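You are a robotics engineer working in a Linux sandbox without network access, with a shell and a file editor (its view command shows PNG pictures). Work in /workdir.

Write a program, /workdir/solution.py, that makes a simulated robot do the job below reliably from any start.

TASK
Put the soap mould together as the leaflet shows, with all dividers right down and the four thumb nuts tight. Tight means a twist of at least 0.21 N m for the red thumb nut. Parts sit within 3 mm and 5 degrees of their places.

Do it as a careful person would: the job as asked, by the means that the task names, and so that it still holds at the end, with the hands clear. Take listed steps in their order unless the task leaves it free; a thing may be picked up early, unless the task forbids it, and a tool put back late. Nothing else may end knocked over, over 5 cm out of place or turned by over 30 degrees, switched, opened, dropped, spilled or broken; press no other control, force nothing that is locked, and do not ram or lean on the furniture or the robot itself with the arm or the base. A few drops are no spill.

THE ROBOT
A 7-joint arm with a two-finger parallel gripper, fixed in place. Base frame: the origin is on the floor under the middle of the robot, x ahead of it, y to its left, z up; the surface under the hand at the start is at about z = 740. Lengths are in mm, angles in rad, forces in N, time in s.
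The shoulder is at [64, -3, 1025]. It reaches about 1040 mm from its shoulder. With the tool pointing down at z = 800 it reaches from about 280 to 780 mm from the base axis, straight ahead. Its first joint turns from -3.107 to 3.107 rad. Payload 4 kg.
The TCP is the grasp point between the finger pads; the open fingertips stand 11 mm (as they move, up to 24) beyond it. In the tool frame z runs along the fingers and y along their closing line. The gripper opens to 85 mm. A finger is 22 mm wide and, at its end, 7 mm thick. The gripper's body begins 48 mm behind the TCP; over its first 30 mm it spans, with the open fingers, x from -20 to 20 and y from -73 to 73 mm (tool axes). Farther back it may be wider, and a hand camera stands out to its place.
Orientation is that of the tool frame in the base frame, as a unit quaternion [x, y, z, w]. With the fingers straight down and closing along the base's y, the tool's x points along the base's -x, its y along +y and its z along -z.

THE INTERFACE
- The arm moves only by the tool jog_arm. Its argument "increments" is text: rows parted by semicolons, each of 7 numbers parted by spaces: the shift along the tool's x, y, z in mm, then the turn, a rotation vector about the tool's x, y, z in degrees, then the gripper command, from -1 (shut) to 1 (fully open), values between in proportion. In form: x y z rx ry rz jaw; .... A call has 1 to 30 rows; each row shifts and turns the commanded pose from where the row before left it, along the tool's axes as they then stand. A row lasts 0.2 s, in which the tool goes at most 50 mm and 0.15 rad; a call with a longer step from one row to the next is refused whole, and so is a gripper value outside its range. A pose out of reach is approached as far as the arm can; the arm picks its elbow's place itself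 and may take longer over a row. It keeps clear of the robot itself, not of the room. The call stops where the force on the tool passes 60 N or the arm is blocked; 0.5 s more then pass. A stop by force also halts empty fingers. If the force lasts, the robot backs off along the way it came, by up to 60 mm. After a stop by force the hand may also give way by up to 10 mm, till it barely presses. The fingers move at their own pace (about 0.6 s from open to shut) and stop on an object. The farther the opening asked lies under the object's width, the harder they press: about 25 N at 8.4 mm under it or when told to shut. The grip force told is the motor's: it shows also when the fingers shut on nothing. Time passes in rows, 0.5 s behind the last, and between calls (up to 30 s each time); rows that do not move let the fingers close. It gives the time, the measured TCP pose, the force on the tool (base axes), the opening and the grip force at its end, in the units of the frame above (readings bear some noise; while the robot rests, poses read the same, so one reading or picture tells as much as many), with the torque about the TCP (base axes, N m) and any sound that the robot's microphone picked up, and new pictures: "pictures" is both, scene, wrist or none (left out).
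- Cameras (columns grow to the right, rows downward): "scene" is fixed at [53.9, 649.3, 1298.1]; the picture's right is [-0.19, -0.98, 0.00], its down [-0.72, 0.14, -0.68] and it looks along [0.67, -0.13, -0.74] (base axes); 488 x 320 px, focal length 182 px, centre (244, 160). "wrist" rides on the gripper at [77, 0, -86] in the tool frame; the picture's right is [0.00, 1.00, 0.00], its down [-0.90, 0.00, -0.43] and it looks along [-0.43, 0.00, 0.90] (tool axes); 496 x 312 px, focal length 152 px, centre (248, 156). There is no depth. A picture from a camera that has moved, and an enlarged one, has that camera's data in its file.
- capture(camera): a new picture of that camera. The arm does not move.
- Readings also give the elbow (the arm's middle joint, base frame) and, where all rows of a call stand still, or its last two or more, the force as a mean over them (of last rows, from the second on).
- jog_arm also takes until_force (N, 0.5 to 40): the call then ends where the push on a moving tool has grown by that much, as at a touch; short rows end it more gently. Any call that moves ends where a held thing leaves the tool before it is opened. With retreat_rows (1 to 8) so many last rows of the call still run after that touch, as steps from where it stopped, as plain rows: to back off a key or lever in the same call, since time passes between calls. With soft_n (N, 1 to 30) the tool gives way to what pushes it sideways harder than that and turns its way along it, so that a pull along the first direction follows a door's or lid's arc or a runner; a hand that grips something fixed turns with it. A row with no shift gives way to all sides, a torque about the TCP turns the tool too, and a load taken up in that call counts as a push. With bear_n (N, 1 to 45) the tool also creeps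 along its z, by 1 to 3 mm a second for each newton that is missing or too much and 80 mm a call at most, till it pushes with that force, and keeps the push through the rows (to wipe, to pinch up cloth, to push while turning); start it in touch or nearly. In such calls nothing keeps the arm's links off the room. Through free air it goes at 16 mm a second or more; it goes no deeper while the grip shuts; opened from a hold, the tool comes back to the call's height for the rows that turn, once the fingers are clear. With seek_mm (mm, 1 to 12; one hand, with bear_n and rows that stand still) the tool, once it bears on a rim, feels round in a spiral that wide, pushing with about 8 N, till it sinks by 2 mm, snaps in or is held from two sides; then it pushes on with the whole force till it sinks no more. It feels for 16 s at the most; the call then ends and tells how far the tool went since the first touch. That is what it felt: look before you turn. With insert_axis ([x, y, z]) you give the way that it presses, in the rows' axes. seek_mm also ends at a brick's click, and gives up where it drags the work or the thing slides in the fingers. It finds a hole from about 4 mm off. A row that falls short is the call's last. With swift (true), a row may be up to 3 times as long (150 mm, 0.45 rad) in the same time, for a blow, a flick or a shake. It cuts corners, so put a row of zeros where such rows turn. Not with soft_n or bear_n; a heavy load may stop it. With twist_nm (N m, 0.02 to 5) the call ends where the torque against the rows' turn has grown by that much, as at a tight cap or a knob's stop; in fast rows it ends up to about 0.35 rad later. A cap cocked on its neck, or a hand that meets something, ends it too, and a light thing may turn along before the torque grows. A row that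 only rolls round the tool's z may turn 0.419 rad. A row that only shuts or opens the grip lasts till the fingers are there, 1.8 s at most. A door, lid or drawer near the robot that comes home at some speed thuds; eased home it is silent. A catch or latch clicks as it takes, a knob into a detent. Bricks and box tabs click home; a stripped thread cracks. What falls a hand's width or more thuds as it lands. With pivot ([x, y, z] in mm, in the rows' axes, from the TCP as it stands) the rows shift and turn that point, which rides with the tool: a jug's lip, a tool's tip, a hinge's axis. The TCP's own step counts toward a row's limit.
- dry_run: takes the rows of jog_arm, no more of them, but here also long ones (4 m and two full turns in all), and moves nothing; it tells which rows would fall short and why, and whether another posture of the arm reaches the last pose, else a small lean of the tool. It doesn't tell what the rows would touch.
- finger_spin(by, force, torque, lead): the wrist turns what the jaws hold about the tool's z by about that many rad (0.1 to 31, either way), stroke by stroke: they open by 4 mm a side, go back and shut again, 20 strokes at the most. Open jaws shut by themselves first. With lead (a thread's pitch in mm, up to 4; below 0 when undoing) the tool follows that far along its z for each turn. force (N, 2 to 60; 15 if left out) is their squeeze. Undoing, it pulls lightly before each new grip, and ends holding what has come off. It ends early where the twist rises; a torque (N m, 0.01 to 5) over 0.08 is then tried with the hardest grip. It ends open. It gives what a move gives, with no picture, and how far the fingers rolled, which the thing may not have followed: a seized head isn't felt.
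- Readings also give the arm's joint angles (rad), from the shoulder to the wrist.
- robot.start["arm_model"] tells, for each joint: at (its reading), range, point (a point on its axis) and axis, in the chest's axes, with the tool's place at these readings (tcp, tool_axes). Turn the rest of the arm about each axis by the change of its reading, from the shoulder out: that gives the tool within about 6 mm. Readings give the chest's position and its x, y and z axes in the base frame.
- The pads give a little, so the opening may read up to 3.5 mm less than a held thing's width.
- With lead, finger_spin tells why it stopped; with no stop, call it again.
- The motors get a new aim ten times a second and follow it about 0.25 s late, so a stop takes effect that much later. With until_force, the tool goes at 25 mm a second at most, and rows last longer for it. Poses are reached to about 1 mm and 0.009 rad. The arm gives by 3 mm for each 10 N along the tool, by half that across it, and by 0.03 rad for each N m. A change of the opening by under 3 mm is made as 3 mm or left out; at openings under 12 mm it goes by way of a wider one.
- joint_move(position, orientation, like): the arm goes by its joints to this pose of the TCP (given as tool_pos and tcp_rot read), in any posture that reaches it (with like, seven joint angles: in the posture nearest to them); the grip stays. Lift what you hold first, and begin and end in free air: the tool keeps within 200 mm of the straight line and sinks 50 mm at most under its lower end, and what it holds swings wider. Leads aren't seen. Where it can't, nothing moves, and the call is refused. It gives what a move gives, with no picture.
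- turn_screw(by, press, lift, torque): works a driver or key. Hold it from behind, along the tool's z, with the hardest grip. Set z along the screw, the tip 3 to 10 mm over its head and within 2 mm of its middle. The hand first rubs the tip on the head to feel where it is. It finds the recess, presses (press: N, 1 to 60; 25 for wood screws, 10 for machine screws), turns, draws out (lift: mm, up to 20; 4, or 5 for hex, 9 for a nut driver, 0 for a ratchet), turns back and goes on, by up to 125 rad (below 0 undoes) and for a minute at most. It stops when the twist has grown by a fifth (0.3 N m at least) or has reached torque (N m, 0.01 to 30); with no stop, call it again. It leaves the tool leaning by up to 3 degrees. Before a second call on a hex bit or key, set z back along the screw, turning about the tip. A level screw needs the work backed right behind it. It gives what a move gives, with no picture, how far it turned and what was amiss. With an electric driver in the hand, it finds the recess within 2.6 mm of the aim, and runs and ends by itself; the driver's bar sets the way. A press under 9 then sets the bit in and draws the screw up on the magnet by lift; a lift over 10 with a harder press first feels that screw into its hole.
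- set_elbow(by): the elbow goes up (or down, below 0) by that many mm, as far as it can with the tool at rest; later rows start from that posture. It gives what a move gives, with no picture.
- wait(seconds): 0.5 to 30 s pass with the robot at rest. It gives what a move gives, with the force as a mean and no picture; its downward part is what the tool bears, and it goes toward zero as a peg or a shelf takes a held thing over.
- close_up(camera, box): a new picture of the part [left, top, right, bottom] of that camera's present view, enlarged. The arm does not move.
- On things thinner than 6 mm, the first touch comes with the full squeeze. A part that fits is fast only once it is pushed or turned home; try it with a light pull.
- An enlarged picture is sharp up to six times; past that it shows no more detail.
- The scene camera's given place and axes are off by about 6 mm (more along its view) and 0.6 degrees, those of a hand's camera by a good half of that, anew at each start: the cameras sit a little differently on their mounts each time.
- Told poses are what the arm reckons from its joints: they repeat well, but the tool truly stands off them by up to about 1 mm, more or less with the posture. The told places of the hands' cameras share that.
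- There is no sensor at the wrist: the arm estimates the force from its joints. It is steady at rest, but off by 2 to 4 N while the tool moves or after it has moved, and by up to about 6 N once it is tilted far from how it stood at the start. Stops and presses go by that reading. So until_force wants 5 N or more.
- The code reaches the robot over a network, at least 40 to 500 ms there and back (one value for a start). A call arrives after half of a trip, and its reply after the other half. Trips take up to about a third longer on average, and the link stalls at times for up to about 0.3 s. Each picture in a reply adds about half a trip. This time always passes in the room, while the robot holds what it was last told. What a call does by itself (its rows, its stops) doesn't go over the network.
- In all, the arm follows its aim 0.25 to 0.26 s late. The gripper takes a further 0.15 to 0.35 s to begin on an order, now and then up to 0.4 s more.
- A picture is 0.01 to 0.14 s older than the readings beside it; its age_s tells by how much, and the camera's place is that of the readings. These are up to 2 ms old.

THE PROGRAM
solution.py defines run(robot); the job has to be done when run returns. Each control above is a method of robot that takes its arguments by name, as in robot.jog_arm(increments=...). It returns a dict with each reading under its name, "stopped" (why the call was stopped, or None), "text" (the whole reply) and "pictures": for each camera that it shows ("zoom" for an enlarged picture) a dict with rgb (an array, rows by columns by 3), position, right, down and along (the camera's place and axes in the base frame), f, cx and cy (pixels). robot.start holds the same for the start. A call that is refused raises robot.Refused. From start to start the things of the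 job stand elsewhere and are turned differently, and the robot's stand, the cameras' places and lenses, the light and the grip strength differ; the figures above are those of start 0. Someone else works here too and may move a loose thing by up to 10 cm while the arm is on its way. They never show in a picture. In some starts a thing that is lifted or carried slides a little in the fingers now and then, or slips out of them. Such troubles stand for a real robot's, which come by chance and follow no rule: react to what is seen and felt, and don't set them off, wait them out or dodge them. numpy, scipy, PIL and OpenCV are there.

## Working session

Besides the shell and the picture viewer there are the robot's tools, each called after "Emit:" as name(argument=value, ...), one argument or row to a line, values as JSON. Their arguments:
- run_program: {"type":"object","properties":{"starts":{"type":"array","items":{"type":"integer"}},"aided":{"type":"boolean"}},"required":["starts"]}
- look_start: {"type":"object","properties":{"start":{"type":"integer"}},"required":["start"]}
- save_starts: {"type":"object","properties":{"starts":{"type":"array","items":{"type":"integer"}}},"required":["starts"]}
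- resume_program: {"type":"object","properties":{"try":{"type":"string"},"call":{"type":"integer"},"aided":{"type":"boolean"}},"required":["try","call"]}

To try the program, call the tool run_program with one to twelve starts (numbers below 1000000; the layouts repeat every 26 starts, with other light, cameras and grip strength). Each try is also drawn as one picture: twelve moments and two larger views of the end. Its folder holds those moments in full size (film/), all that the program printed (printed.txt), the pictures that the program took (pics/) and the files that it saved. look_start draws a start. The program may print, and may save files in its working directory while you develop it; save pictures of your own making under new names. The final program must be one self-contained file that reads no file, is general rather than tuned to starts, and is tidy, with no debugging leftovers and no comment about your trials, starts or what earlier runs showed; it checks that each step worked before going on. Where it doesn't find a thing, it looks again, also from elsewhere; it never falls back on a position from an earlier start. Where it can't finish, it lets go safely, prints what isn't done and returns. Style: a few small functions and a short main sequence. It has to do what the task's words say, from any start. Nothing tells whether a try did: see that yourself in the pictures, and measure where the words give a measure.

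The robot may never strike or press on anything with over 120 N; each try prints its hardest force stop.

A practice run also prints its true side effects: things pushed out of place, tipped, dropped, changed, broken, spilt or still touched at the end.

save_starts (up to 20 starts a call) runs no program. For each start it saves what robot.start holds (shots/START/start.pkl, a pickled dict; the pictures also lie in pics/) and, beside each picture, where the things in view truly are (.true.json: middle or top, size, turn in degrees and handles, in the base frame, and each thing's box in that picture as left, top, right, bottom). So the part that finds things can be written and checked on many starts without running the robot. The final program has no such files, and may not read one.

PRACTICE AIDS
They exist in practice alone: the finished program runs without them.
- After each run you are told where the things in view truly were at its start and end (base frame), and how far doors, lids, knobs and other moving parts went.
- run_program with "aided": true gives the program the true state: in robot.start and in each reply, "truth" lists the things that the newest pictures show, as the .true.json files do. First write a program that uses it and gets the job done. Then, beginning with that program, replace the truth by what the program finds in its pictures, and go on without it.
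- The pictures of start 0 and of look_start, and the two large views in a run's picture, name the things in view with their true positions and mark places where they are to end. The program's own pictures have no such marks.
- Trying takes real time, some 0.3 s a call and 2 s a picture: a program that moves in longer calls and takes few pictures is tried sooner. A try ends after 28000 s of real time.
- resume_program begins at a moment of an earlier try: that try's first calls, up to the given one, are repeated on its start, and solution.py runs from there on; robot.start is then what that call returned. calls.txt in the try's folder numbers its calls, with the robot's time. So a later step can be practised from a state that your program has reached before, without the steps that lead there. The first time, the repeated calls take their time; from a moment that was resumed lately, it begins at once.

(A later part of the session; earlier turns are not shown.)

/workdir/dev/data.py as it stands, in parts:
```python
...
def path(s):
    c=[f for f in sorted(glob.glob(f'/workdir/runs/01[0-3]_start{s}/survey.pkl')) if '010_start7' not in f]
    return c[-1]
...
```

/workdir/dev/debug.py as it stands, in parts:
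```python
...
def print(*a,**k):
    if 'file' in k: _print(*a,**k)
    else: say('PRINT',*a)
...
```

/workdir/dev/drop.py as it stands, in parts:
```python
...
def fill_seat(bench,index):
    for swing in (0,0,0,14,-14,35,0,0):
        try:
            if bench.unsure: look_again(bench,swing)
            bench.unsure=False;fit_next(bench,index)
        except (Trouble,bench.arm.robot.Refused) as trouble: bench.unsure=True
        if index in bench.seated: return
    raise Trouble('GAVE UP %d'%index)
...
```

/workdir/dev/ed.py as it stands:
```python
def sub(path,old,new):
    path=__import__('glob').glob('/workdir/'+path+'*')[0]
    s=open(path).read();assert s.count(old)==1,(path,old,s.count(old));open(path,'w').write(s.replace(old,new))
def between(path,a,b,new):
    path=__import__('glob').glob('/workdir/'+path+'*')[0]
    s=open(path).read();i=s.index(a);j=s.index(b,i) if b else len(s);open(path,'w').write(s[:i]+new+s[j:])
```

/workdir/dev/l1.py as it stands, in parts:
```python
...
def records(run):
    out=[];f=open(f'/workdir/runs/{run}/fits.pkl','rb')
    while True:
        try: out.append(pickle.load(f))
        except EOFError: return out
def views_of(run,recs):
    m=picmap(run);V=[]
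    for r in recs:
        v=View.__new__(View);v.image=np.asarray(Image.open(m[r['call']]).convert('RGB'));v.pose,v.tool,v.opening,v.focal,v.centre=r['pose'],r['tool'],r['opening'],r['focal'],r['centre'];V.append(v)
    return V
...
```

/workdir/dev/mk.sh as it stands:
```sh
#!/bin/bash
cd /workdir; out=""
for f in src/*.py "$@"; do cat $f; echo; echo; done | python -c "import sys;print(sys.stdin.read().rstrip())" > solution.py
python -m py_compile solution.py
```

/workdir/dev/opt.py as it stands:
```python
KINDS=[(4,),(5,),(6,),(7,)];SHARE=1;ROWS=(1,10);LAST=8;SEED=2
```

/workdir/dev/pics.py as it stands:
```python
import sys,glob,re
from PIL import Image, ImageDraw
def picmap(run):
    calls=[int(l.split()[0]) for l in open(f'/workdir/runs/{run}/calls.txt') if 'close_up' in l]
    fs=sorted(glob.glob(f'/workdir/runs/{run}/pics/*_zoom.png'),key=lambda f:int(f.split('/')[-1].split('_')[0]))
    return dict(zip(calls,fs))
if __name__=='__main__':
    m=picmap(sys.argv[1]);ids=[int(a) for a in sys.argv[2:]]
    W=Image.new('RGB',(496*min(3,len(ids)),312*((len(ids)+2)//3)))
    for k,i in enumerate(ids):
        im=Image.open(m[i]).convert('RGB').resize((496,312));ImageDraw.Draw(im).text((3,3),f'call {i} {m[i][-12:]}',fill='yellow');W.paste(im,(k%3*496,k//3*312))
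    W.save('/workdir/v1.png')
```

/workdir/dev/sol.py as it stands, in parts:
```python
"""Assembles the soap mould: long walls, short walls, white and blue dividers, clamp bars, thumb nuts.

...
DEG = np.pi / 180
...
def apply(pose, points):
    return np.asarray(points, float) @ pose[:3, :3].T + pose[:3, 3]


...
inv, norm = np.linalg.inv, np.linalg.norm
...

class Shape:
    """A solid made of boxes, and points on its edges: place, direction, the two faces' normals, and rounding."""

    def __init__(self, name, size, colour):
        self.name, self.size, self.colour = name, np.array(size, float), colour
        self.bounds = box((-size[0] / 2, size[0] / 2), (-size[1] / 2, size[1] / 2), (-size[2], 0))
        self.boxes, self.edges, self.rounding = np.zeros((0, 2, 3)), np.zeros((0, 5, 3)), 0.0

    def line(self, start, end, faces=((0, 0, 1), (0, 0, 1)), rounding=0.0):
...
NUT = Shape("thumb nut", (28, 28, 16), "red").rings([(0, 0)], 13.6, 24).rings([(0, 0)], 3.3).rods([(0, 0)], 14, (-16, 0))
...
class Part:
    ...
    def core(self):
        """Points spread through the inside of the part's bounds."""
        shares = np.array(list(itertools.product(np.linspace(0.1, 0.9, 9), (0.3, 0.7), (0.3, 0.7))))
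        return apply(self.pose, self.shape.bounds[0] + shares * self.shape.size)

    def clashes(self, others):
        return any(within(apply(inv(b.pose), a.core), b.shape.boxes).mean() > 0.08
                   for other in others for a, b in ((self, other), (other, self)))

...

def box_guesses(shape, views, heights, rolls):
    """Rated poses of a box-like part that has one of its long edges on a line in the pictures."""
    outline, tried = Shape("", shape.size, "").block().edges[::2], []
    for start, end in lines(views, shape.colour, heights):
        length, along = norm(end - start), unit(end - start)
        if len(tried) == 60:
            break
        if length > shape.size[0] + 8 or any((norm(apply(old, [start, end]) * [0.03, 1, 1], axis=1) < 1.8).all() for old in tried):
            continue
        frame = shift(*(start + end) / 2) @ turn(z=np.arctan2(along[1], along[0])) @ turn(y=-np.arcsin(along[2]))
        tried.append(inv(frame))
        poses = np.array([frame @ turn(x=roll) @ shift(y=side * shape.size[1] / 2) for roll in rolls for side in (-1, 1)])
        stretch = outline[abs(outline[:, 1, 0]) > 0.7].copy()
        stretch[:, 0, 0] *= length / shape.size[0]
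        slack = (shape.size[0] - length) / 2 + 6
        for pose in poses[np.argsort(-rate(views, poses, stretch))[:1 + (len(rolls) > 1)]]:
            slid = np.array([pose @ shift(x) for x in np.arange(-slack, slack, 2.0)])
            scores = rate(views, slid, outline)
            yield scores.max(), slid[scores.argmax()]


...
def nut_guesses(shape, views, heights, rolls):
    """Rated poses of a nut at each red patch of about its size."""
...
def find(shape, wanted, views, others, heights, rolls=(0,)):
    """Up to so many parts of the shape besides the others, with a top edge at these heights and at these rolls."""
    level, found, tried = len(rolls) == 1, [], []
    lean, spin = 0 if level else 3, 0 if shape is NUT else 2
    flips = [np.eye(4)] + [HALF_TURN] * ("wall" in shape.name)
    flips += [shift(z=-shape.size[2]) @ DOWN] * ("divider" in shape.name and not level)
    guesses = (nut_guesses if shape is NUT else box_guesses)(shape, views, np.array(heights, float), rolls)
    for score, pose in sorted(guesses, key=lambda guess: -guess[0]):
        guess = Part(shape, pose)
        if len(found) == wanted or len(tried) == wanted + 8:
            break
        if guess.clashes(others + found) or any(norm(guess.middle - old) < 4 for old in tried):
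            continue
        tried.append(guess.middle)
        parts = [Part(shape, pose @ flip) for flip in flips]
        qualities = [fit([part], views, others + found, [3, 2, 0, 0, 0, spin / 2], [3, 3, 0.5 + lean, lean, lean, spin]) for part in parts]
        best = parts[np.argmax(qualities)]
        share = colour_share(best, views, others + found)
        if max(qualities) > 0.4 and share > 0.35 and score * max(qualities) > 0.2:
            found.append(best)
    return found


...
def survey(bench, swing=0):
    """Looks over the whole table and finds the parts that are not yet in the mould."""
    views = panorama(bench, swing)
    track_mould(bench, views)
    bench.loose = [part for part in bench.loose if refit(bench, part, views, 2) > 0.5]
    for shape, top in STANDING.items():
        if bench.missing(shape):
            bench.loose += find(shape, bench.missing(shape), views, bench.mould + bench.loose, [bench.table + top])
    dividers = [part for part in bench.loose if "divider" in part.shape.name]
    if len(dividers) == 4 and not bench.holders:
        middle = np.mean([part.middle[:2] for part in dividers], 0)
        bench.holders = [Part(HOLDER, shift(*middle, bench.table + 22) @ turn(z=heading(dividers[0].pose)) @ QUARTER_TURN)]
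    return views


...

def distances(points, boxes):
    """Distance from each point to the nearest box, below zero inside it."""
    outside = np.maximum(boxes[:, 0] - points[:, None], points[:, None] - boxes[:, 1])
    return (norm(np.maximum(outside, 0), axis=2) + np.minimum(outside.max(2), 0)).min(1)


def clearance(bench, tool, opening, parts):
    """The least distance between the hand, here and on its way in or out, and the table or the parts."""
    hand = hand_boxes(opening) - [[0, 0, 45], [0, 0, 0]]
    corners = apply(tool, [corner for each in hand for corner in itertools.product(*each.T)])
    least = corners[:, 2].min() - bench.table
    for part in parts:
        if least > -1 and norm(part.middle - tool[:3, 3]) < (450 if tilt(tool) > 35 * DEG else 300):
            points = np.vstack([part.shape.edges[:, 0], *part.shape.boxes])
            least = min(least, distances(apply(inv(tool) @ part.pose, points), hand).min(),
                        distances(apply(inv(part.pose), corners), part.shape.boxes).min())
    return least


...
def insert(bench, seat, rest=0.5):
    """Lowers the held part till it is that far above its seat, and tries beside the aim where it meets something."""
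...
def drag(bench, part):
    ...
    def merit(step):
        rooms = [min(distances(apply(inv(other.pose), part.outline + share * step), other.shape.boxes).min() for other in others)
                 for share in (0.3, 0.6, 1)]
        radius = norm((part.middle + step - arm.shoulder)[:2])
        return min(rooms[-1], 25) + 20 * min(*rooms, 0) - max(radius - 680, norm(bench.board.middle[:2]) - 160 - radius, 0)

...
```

```bash
cd /workdir; cp dev/sol.py dev/sol_old.py; cat > /tmp/e.py <<'EOF'
import sys; sys.path.insert(0,'dev')
from ed import *
D='''def distances(points, boxes):
    """Distance from each point to the nearest box, below zero inside it."""
    outside = np.maximum(boxes[:, 0] - points[:, None], points[:, None] - boxes[:, 1])
    return (norm(np.maximum(outside, 0), axis=2) + np.minimum(outside.max(2), 0)).min(1)


'''
sub('src/75',D,'')
sub('src/20','class Shape:',D+'class Shape:')
sub('src/20','''    def clashes(self, others):''','''    def distances(self, points):
        return distances(apply(inv(self.pose), points), self.shape.boxes)

    def clashes(self, others):''')
sub('src/75','''            least = min(least, distances(apply(inv(tool) @ part.pose, points), hand).min(),
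                        distances(apply(inv(part.pose), corners), part.shape.boxes).min())
''','''            least = min(least, distances(apply(inv(tool) @ part.pose, points), hand).min(), part.distances(corners).min())
''')
sub('src/80','''        rooms = [min(distances(apply(inv(other.pose), part.outline + share * step), other.shape.boxes).min() for other in others)
                 for share in (0.3, 0.6, 1)]
''','''        rooms = [min(other.distances(part.outline + share * step).min() for other in others) for share in (0.3, 0.6, 1)]
''')
sub('src/60','''def box_guesses(shape, views, heights, rolls):
    """Rated poses of a box-like part that has one of its long edges on a line in the pictures."""''','''def box_guesses(shape, views, others, heights, rolls):
    """Rated poses of a box-like part that has one of its long edges on a line that is none of the others'."""''')
sub('src/60','''        if len(tried) == 60:
            break
        if length > shape.size[0] + 8 or any(''','''        if len(tried) == 60 * (1 + (len(rolls) > 1)):
            break
        if length > shape.size[0] + 8 or any(other.distances([start, end]).max() < 2 for other in others):
            continue
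        if any(''')
sub('src/60','''    guesses = (nut_guesses if shape is NUT else box_guesses)(shape, views, np.array(heights, float), rolls)
''','''    guesses = nut_guesses(shape, views, heights, rolls) if shape is NUT else box_guesses(shape, views, others, heights, rolls)
''')
sub('src/60','''        if guess.clashes(others + found) or any(''','''        sunk = not level and guess.core[:, 2].min() < heights[0] - 6
        if sunk or guess.clashes(others + found) or any(''')
sub('src/70','[bench.table + top])','bench.table + np.array([top]))')
EOF
python /tmp/e.py; dev/mk.sh; cp solution.py dev/sol.py; cat > dev/l3.py <<'EOF'
from l1 import *
import importlib,os
M=importlib.import_module(sys.argv[1]);S={s.name:s for s in(M.BOARD,M.LONG_WALL,M.SHORT_WALL,M.WHITE,M.BLUE,M.BAR,M.NUT,M.HOLDER)}
out=open(f'/tmp/l3_{sys.argv[1]}.txt','w',buffering=1)
for d in sorted(glob.glob('/workdir/runs/044_*')+glob.glob('/workdir/runs/034_*')):
    run=os.path.basename(d)
    for i,r in enumerate(records(run)):
        if r['kind']=='lost' and r['shape']!='thumb nut':
            others=[M.Part(S[n],p) for n,p in r['parts']];V=views_of(run,r['views']);t0=time.time()
            F=M.find(S[r['shape']],r['missing'],V,others,r['table']+np.arange(2,110,2.),np.arange(0,360,6)*DEG)
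            T=[np.array(t['centre']) for t in r['truth'] if t['name'].split()[0] in r['shape']]
            print(run,i,r['shape'],r['missing'],[round(min([norm(f.middle-t) for t in T]+[999])) for f in F],round(time.time()-t0),file=out)
EOF
cd dev; (OMP_NUM_THREADS=1 python l3.py sol_old &  OMP_NUM_THREADS=1 python l3.py sol; wait) 2>&1 | tail -5; paste /tmp/l3_sol_old.txt <(cut -d' ' -f5- /tmp/l3_sol.txt) | awk '{print}' | sed 's/ divider//;s/_start/_/' | tr '\n' '|'
```

```text
034_14 106 long wall 1 [1] 8	1 [1] 13|034_14 110 short wall 2 [1, 1] 5	2 [1, 1] 8|034_14 169 short wall 1 [1] 5	1 [1] 7|034_14 243 white 1 [0] 5	1 [0] 8|034_14 315 blue 1 [1] 4	1 [1] 7|034_15 67 long wall 1 [1] 7	1 [1] 13|034_15 173 white 1 [1] 5	1 [1] 7|034_15 250 blue 1 [1] 4	1 [1] 5|034_20 147 white 1 [] 9	1 [2] 8|034_20 184 white 1 [] 8	1 [2] 7|034_20 221 white 1 [] 7	1 [2] 7|034_20 258 white 1 [2] 5	1 [2] 7|034_20 335 blue 1 [2] 4	1 [2] 6|034_20 362 blue 1 [48] 4	1 [48] 7|034_20 387 blue 1 [3] 5	1 [3] 7|034_20 447 blue 1 [1] 4	1 [1] 6|034_28 95 long wall 1 [1] 7	1 [1] 12|034_28 99 short wall 2 [2, 2] 5	2 [2, 2] 8|034_28 228 white 1 [1] 5	1 [1] 8|034_28 279 blue 1 [1] 3	1 [1] 6|034_28 333 blue 1 [1] 4	1 [1] 6|034_28 361 blue 1 [2] 4	1 [2] 8|034_30 67 long wall 1 [0] 8	1 [0] 12|034_30 106 long wall 1 [1] 8	1 [1] 13|034_30 206 white 1 [1] 5	1 [1] 9|034_30 283 blue 1 [1] 4	1 [1] 6|034_35 73 long wall 1 [1] 7	1 [1] 14|034_35 77 short wall 1 [1] 5	1 [1] 9|034_35 178 white 1 [1] 5	1 [1] 10|034_35 234 blue 1 [2] 3	1 [2] 5|034_35 238 white 1 [1] 6	1 [1] 9|034_35 290 blue 2 [1, 1] 4	2 [1, 1] 5|034_9 75 long wall 1 [1] 8	1 [1] 14|034_9 79 short wall 2 [1] 9	2 [1, 1] 10|044_20 130 blue 1 [] 5	1 [] 5|044_20 149 white 1 [2] 5	1 [2] 8|044_20 153 clamp bar 1 [2] 6	1 [2] 7|044_20 211 blue 1 [] 5	1 [] 6|044_20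 230 white 1 [2] 5	1 [2] 8|044_20 254 blue 1 [] 7	1 [2] 6|044_20 293 blue 1 [2] 4	1 [2] 5|044_20 346 blue 2 [2, 2] 5	2 [2, 2] 7|044_20 404 blue 1 [2] 5	1 [2] 7|044_210 109 white 1 [] 10	1 [2] 10|044_210 177 blue 1 [15] 3	1 [15] 3|044_210 183 white 1 [] 10	1 [1] 9|044_210 220 white 1 [] 10	1 [2] 9|044_210 257 white 1 [73] 7	1 [1] 9|044_210 284 white 1 [] 9	1 [] 12|044_210 330 blue 1 [11] 2	1 [11] 2|044_210 340 white 1 [] 8	1 [] 10|044_210 385 blue 1 [1] 3	1 [1] 6|044_210 389 white 1 [] 10	1 [2] 8|044_210 426 white 1 [120] 6	1 [2] 7|044_213 108 white 1 [1] 6	1 [1] 9|044_213 171 white 1 [0] 5	1 [0] 8|044_213 234 blue 1 [1] 6	1 [1] 6|044_215 110 white 1 [1] 5	1 [1] 8|044_215 173 white 1 [2] 5	1 [2] 8|044_215 198 blue 1 [1] 4	1 [1] 5|044_215 248 white 1 [2] 5	1 [1] 7|044_215 281 blue 2 [2, 1] 4	2 [1, 1] 6|044_215 288 white 1 [2] 6	1 [2] 8|044_28 108 white 1 [0] 5	1 [0] 7|044_28 177 blue 1 [] 4	1 [] 4|044_28 196 white 1 [1] 5	1 [1] 8|044_28 257 blue 1 [1] 4	1 [1] 7|044_28 319 blue 1 [1] 4	1 [1] 6|044_28 339 blue 1 [1] 5	1 [1] 7|044_35 108 white 1 [1] 5	1 [1] 8|044_35 159 white 1 [1] 5	1 [1] 7|044_35 210 blue 1 [1] 4	1 [1] 5|044_35 265 blue 1 [1] 4	1 [1] 6|
```

```bash
cd /workdir; sed -i 's/for swing in (0,0,0,14,-14,35,0,0):/for swing in (0,0,0,14,-14,35,-35,0,0,14,-14,0):/' dev/drop.py; dev/mk.sh dev/debug.py dev/drop.py dev/opt.py
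```

```text
(no output)
```

Emit:
run_program(
  starts=[213,215,210,14],
  aided=true,
)

```text
start 213: the program ran to its end; ended at 1213 s after 852 calls; force stops 0; side effects: none; picture: runs/045_start213/film.png
truly, at the start (base frame, mm): soap mould board middle [576.0, 335.0, 788.0], turned -39.0 degrees; long mould wall middle [359.0, 637.0, 765.0], turned -35.0 degrees; short mould wall middle [308.0, 510.0, 765.0], turned -53.0 degrees; long mould wall middle [323.0, 577.0, 765.0], turned -49.0 degrees; short mould wall middle [283.0, 467.0, 765.0], turned -45.0 degrees; white divider middle [794.0, 161.0, 772.0], turned -27.0 degrees; blue divider middle [760.0, 93.0, 772.0], turned -27.0 degrees; clamp bar middle [215.0, 461.0, 746.0], turned -50.0 degrees; white divider middle [811.0, 195.0, 772.0], turned -27.0 degrees; blue divider middle [777.0, 127.0, 772.0], turned -27.0 degrees; clamp bar middle [680.0, -14.0, 746.0], turned -175.0 degrees; red thumb nut middle [347.0, 325.0, 748.0], turned -129.0 degrees; red thumb nut middle [483.0, 203.0, 748.0], turned 133.0 degrees; red thumb nut middle [406.0, 253.0, 748.0], turned 66.0 degrees; red thumb nut middle [451.0, 151.0, 748.0], turned 171.0 degrees
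truly, at the end (base frame, mm): soap mould board middle [576.0, 335.0, 788.0], turned -39.0 degrees; long mould wall middle [624.0, 396.0, 785.0], turned -39.0 degrees; short mould wall middle [501.0, 397.0, 785.0], turned 51.0 degrees; long mould wall middle [528.0, 276.0, 785.0], turned 141.0 degrees; short mould wall middle [651.0, 277.0, 785.0], turned -128.0 degrees; white divider middle [562.0, 319.0, 784.0], turned -39.0 degrees; blue divider middle [599.0, 318.0, 784.0], turned 51.0 degrees; clamp bar middle [215.0, 461.0, 746.0], turned -50.0 degrees; white divider middle [590.0, 355.0, 784.0], turned -39.0 degrees; blue divider middle [553.0, 355.0, 784.0], turned -128.0 degrees; clamp bar middle [680.0, -14.0, 746.0], turned -175.0 degrees; red thumb nut middle [347.0, 325.0, 748.0], turned -129.0 degrees; red thumb nut middle [483.0, 203.0, 748.0], turned 133.0 degrees; red thumb nut middle [406.0, 253.0, 748.0], turned 66.0 degrees; red thumb nut middle [451.0, 151.0, 748.0], turned 171.0 degrees
seated [0, 1, 2, 3, 4, 5, 6, 7] sim 1212.8 real 1017

start 215: the program ran to its end; ended at 1499 s after 1167 calls; force stops 0; side effects: none; picture: runs/045_start215/film.png
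truly, at the start (base frame, mm): soap mould board middle [576.0, 317.0, 788.0], turned -50.0 degrees; long mould wall middle [458.0, 761.0, 765.0], turned -37.0 degrees; short mould wall middle [300.0, 534.0, 765.0], turned -37.0 degrees; long mould wall middle [345.0, 565.0, 765.0], turned 131.0 degrees; short mould wall middle [286.0, 451.0, 765.0], turned -44.0 degrees; white divider middle [810.0, 144.0, 772.0], turned -52.0 degrees; blue divider middle [750.0, 97.0, 772.0], turned -52.0 degrees; clamp bar middle [261.0, 353.0, 746.0], turned -23.0 degrees; white divider middle [840.0, 167.0, 772.0], turned -52.0 degrees; blue divider middle [780.0, 121.0, 772.0], turned -52.0 degrees; clamp bar middle [679.0, -24.0, 746.0], turned 26.0 degrees; red thumb nut middle [332.0, 234.0, 748.0], turned 90.0 degrees; red thumb nut middle [427.0, 262.0, 748.0], turned -21.0 degrees; red thumb nut middle [377.0, 163.0, 748.0], turned 4.0 degrees; red thumb nut middle [486.0, 166.0, 748.0], turned -106.0 degrees; divider holder middle [795.0, 132.0, 751.0], turned -52.0 degrees
truly, at the end (base frame, mm): soap mould board middle [576.0, 317.0, 788.0], turned -50.0 degrees; long mould wall middle [636.0, 366.0, 785.0], turned -50.0 degrees; short mould wall middle [640.0, 244.0, 785.0], turned -140.0 degrees; long mould wall middle [519.0, 267.0, 785.0], turned 131.0 degrees; short mould wall middle [515.0, 390.0, 785.0], turned 40.0 degrees; white divider middle [561.0, 302.0, 784.0], turned 131.0 degrees; blue divider middle [598.0, 294.0, 784.0], turned -139.0 degrees; clamp bar middle [261.0, 353.0, 746.0], turned -23.0 degrees; white divider middle [595.0, 331.0, 784.0], turned 131.0 degrees; blue divider middle [558.0, 339.0, 784.0], turned -139.0 degrees; clamp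 bar middle [679.0, -24.0, 746.0], turned 26.0 degrees; red thumb nut middle [332.0, 234.0, 748.0], turned 90.0 degrees; red thumb nut middle [427.0, 262.0, 748.0], turned -21.0 degrees; red thumb nut middle [377.0, 163.0, 748.0], turned 4.0 degrees; red thumb nut middle [486.0, 166.0, 748.0], turned -106.0 degrees
seated [0, 1, 2, 3, 4, 5, 6, 7] sim 1499.3 real 1363

start 210: the program ran to its end; ended at 2066 s after 1383 calls; force stops 0; side effects: none; picture: runs/045_start210/film.png
truly, at the start (base frame, mm): soap mould board middle [462.0, 431.0, 788.0], turned -45.0 degrees; long mould wall middle [232.0, 774.0, 765.0], turned -35.0 degrees; short mould wall middle [194.0, 622.0, 765.0], turned -44.0 degrees; long mould wall middle [241.0, 656.0, 765.0], turned -50.0 degrees; short mould wall middle [145.0, 595.0, 765.0], turned -60.0 degrees; white divider middle [726.0, 276.0, 772.0], turned -64.0 degrees; blue divider middle [658.0, 242.0, 772.0], turned -64.0 degrees; clamp bar middle [78.0, 534.0, 746.0], turned -34.0 degrees; white divider middle [760.0, 293.0, 772.0], turned -64.0 degrees; blue divider middle [692.0, 259.0, 772.0], turned -64.0 degrees; clamp bar middle [570.0, 109.0, 746.0], turned -79.0 degrees; red thumb nut middle [292.0, 353.0, 748.0], turned -166.0 degrees; red thumb nut middle [445.0, 251.0, 748.0], turned -139.0 degrees; red thumb nut middle [371.0, 298.0, 748.0], turned 43.0 degrees; red thumb nut middle [406.0, 136.0, 748.0], turned -89.0 degrees
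truly, at the end (base frame, mm): soap mould board middle [462.0, 432.0, 788.0], turned -45.0 degrees; long mould wall middle [517.0, 487.0, 785.0], turned -45.0 degrees; short mould wall middle [531.0, 365.0, 785.0], turned -135.0 degrees; long mould wall middle [407.0, 378.0, 785.0], turned 135.0 degrees; short mould wall middle [395.0, 501.0, 785.0], turned 45.0 degrees; white divider middle [447.0, 417.0, 784.0], turned -45.0 degrees; blue divider middle [484.0, 412.0, 784.0], turned 45.0 degrees; clamp bar middle [78.0, 534.0, 746.0], turned -34.0 degrees; white divider middle [479.0, 449.0, 784.0], turned -45.0 degrees; blue divider middle [442.0, 455.0, 784.0], turned 45.0 degrees; clamp bar middle [564.0, 108.0, 746.0], turned -77.0 degrees; red thumb nut middle [292.0, 353.0, 748.0], turned -166.0 degrees; red thumb nut middle [445.0, 251.0, 748.0], turned -139.0 degrees; red thumb nut middle [371.0, 298.0, 748.0], turned 43.0 degrees; red thumb nut middle [406.0, 136.0, 748.0], turned -89.0 degrees
seated [0, 1, 2, 3, 4, 5, 6, 7] sim 2065.4 real 1597

start 14: the program ran to its end; ended at 1815 s after 1083 calls; force stops 0; side effects: none; picture: runs/045_start14/film.png
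truly, at the start (base frame, mm): soap mould board middle [524.0, -115.0, 788.0], turned -93.0 degrees; long mould wall middle [680.0, 297.0, 765.0], turned 109.0 degrees; short mould wall middle [507.0, 194.0, 765.0], turned -106.0 degrees; long mould wall middle [581.0, 202.0, 765.0], turned -80.0 degrees; short mould wall middle [433.0, 130.0, 765.0], turned -70.0 degrees; white divider middle [589.0, -410.0, 772.0], turned -108.0 degrees; blue divider middle [516.0, -386.0, 772.0], turned -108.0 degrees; clamp bar middle [347.0, 200.0, 746.0], turned 104.0 degrees; white divider middle [625.0, -421.0, 772.0], turned -108.0 degrees; blue divider middle [552.0, -398.0, 772.0], turned -108.0 degrees; clamp bar middle [336.0, -344.0, 746.0], turned -113.0 degrees; red thumb nut middle [346.0, -15.0, 748.0], turned -113.0 degrees; red thumb nut middle [313.0, -77.0, 748.0], turned 81.0 degrees; red thumb nut middle [378.0, -110.0, 748.0], turned -15.0 degrees; red thumb nut middle [307.0, -141.0, 748.0], turned 7.0 degrees
truly, at the end (base frame, mm): soap mould board middle [524.0, -115.0, 788.0], turned -93.0 degrees; long mould wall middle [448.0, -113.0, 785.0], turned 87.0 degrees; short mould wall middle [529.0, -20.0, 785.0], turned -2.0 degrees; long mould wall middle [601.0, -120.0, 785.0], turned -93.0 degrees; short mould wall middle [521.0, -212.0, 785.0], turned 178.0 degrees; white divider middle [502.0, -116.0, 784.0], turned 88.0 degrees; blue divider middle [525.0, -87.0, 784.0], turned -3.0 degrees; clamp bar middle [347.0, 200.0, 746.0], turned 104.0 degrees; white divider middle [547.0, -118.0, 784.0], turned -92.0 degrees; blue divider middle [524.0, -146.0, 784.0], turned 177.0 degrees; clamp bar middle [338.0, -340.0, 746.0], turned -113.0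 degrees; red thumb nut middle [346.0, -15.0, 748.0], turned -113.0 degrees; red thumb nut middle [313.0, -77.0, 748.0], turned 81.0 degrees; red thumb nut middle [378.0, -110.0, 748.0], turned -15.0 degrees; red thumb nut middle [307.0, -141.0, 748.0], turned 7.0 degrees; divider holder middle [571.0, -406.0, 751.0], turned -108.0 degrees
seated [0, 1, 2, 3, 4, 5, 6, 7] sim 1814.7 real 1503
```

```bash
cd /workdir; for s in 213 215 210 14; do echo "== $s"; grep -v "text\|DROPPED\|hold " runs/045_start$s/events.txt | sed 's/array//g;s/  */ /g' | cut -c1-135; done
```

```text
== 213
[446] lost 108 white divider found [(([628., 104., 742.]), ([ 0.01, -1. , 0. ]), ([ 0.1, 0.2, -0.2]))]
[551] short [ 0.6 -0.1 -3.2 -0. 0. -0. ] [0.265, 0.852, 0.099, 1.436, -0.101, 0.859, -0.611] .859, -0.611]
elbow: [367.0, 78.1, 1301.9]
joints allow a turn about the tool's z of: [2.967, -4.538]
chest position: [0.0, 0.1, 1024.8]
chest axes: [[1.0, 0.0, 0.0], [0.0, 1.0, 0.0], [0.0, 0.0, 1.0]]
[572] rest white divider [-117.6 -76.2 74.2] yaw -70 lean 4.2 ('err', ([ 0. , -0.6, -0.4]), 5) after (7, [810.0, 858.0])
[665] lost 159 white divider found [(([490., 316., 812.]), ([-0. , -1. , -0.03]), ([0.3, 0.5, 0.2]))]
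[713] rest white divider [-118.4 -76.6 74. ] yaw -70 lean 4.1 ('err', ([-0.1, -0.4, -0.3]), 4) after (10, [810.0, 858.0])
[871] lost 210 blue divider found [(([622., 138., 742.]), ([-0., 1., 0.]), ([-0.2, 0.4, -0.3]))]
[996] rest blue divider [-118. -76. 73.5] yaw -70 lean 4.2 ('err', ([-1. , -0.4, 0.1]), 4) after (7, [810.0, 858.0])
[1095] lost 265 blue divider found [(([568., 337., 811.]), ([ 0.02, -1. , -0.04]), ([ 0.1, 0.5, -0.3]))]
[1146] rest blue divider [-119.4 -76.6 71.4] yaw -50 lean 4.2 ('err', ([-0. , -0.4, 2. ]), 3) after (7, [810.0, 858.0])
== 215
[412] lost 117 blue divider found [(([777., 119., 779.]), ([0.01, 0.08, 1. ]), ([-2.4, 0.4, 6.8]))]
[424] lost 123 white divider found [(([789., 141., 772.]), ([ 0. , -0.86, 0.51]), ([-1.1, 0.9, -0.6]))]
[561] trouble 5 the fingers missed the white divider
[623] lost 179 blue divider found [(([761., 96., 771.]), ([0. , 0.13, 0.99]), ([-0.7, 0.6, -0.9]))]
[636] lost 183 white divider found [(([809., 148., 763.]), ([0., 1., 0.]), ([-0.7, 0.9, -1. ]))]
[636] drag white divider [809. 148. 763.] [0. 1. 0.]
[666] trouble 5 the white divider had to be drawn out first
[728] lost 206 white divider found [(([747., 198., 762.]), ([ 0.02, -1. , 0.01]), ([-0.8, 0.5, -1.5]))]
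[778] rest white divider [119.5 -76.3 76.1] yaw 50 lean 4.2 ('err', ([ 0. , -1.7, -1.2]), 6) after (12, [810.0, 858.0])
[857] lost 236 white divider found [(([587., 100., 741.]), ([ 0. , -1. , 0.01]), ([-1. , 0.8, -0.7]))]
[907] rest white divider [-118. -76.2 74. ] yaw -70 lean 4.1 ('err', ([-0.6, -0.2, 0.9]), 5) after (8, [810.0, 858.0])
[1051] lost 288 blue divider found [(([670., 79., 741.]), ([-0. , -1. , -0.02]), ([-1.1, 0.1, -1.1])), (([762., 96., 779.]), ([0. , 0.0
[1164] trouble 6 the blue divider does not go in
[1242] lost 344 blue divider found [(([761., 97., 771.]), ([0. , 0.12, 0.99]), ([-0.8, 1.1, -0.5]))]
[1358] rest blue divider [-106. -76. 74.4] yaw 70 lean 4.4 ('err', ([ 1.1, -1.1, 0.4]), 4) after (6, [810.0, 858.0])
[1442] lost 399 blue divider found [(([507., 362., 832.]), ([0.02, 0. , 1. ]), ([-1.1, 0.7, -0.5]))]
== 210
[476] lost 108 white divider found [(([591., 243., 753.]), ([-0.1 , -0.99, -0.08]), ([-0.5, 0.3, 1.3]))]
[476] drag white divider [591. 243. 753.] [-0.1 -0.99 -0.08]
[497] trouble 4 the white divider had to be drawn out first
[538] drag white divider [592. 243. 753.] [-0.1 -0.99 -0.08]
[564] trouble 4 the white divider had to be drawn out first
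[604] drag white divider [592. 242. 753.] [-0.1 -0.99 -0.08]
[628] trouble 4 the white divider had to be drawn out first
[669] drag white divider [594. 242. 753.] [-0.1 -0.99 -0.08]
[694] trouble 4 the white divider had to be drawn out first
[737] drag white divider [594. 241. 753.] [-0.1 -0.99 -0.08]
[761] trouble 4 the white divider had to be drawn out first
[807] drag white divider [595. 241. 753.] [-0.1 -0.99 -0.08]
[833] trouble 4 the white divider had to be drawn out first
[874] drag white divider [594. 243. 753.] [-0.1 -0.99 -0.08]
[899] trouble 4 the white divider had to be drawn out first
[940] drag white divider [595. 241. 753.] [-0.1 -0.99 -0.08]
[966] trouble 4 the white divider had to be drawn out first
[1006] drag white divider [595. 241. 753.] [-0.1 -0.99 -0.08]
[1031] trouble 4 the white divider had to be drawn out first
[1104] lost 220 white divider found [(([597., 239., 743.]), ([-0.01, -1. , 0.02]), ([-0.4, 0.3, 0.9]))]
[1183] drag white divider [597. 239. 743.] [-0.01 -1. 0.02]
[1210] trouble 5 the white divider had to be drawn out first
[1288] lost 274 blue divider found [(([698., 263., 773.]), ([ 0. , -0.12, 0.99]), ([0.2, 0.7, 1.2])), (([664., 246., 777.]), ([0.03, 0.
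[1302] lost 281 white divider found [(([608., 186., 743.]), ([0. , 1. , 0.02]), ([0.1, 0.3, 0.9]))]
[1330] trouble 5 the fingers met something at the white divider
[1442] rest white divider [-105.5 -76.8 72.9] yaw 70 lean 4.4 ('err', ([-1.1, 0.5, 0.2]), 6) after (6, [810.0, 858.0])
[1547] lost 324 white divider found [(([391., 454., 807.]), ([ 0.48, 0.88, -0.02]), ([-0.4, 0.2, 0.5]))]
[1596] rest white divider [119. -76.4 72.9] yaw 70 lean 4.1 ('err', ([-0.4, 0.8, 0.1]), 4) after (5, [810.0, 858.0])
[1761] lost 375 blue divider found [(([659., 245., 779.]), ([-0.03, 0.11, 0.99]), ([-0.6, 0.3, 6.9]))]
[1827] placed 6 blue divider True [ 1.9 0.1 -1.1 0.3 -0. 0.1]
[1927] lost 426 blue divider found [(([595., 233., 743.]), ([0. , 1. , 0.01]), ([-0.6, 0.3, 0.7]))]
[1991] rest blue divider [-104.6 -75.7 73.4] yaw 70 lean 4.4 ('err', ([-0.8, 1.6, -0.4]), 4) after (4, [810.0, 858.0])
[2055] placed 7 blue divider True [-1.7 -1.1 -0.4 -0. -0. -0.2]
== 14
[737] lost 143 white divider found [(([ 461., -322., 742.]), ([-0. , 1. , 0.02]), ([-0.1, -0.7, -0.4]))]
[775] short [ 0.7 1.2 -3.5 -0.6 -0. 0. ] [-0.86, 0.785, -0.197, 1.621, 0.188, 0.77, 0.986] .77, 0.986]
elbow: [248.8, -227.9, 1323.1]
joints allow a turn about the tool's z of: [5.061, -2.793]
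chest position: [0.1, 0.0, 1024.9]
chest axes: [[1.0, 0.0, 0.0], [0.0, 1.0, 0.0], [0.0, 0.0, 1.0]]
[803] rest white divider [-118. -76.1 77.9] yaw -70 lean 4.5 ('err', ([ 0.4, -1.1, -3.3]), 6) after (10, [810.0, 858.0])
[907] short [ 3.4 0.7 0.4 0.1 -0.7 0. ] [0.284, 0.702, 0.733, 1.813, -0.443, 0.78, -0.984] 0.984]
elbow: [325.7, 70.0, 1344.1]
joints allow a turn about the tool's z of: [2.618, -5.411]
chest position: [0.1, 0.1, 1024.9]
chest axes: [[1.0, 0.0, 0.0], [0.0, 1.0, -0.0001], [0.0, 0.0001, 1.0]]
[957] trouble 5 the white divider does not go in
[1050] lost 194 white divider found [(([ 503., -114., 808.]), ([ 0.27, -0. , 0.96]), ([0.6, 0.1, 0. ]))]
[1248] lost 241 blue divider found [(([ 426., -343., 742.]), ([ 0. , -1. , -0.03]), ([-0.1, -0.3, -0.3]))]
[1393] rest blue divider [119.4 -76.6 75.7] yaw 50 lean 3.9 ('err', ([ 0.2, -0.6, -0.9]), 2) after (6, [810.0, 858.0])
[1513] lost 294 blue divider found [(([ 475., -148., 811.]), ([-0.02, -1. , -0.01]), ([ 0.1, -0.6, -1.2]))]
[1565] rest blue divider [119.3 -76.3 75.6] yaw 50 lean 4.3 ('err', ([-1.2, -0.2, -1. ]), 2) after (89, [740.0, 767.0])
[1586] trouble 7 the fingers missed the blue divider
[1674] lost 321 blue divider found [(([ 356., -234., 753.]), ([ 0.15, 0.99, -0. ]), ([ 0.3, -0.3, -0.4]))]
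[1732] rest blue divider [-106.3 -76.5 74.1] yaw 70 lean 4.4 ('err', ([-0.3, -0. , 0.4]), 4) after (6, [810.0, 858.0])
```

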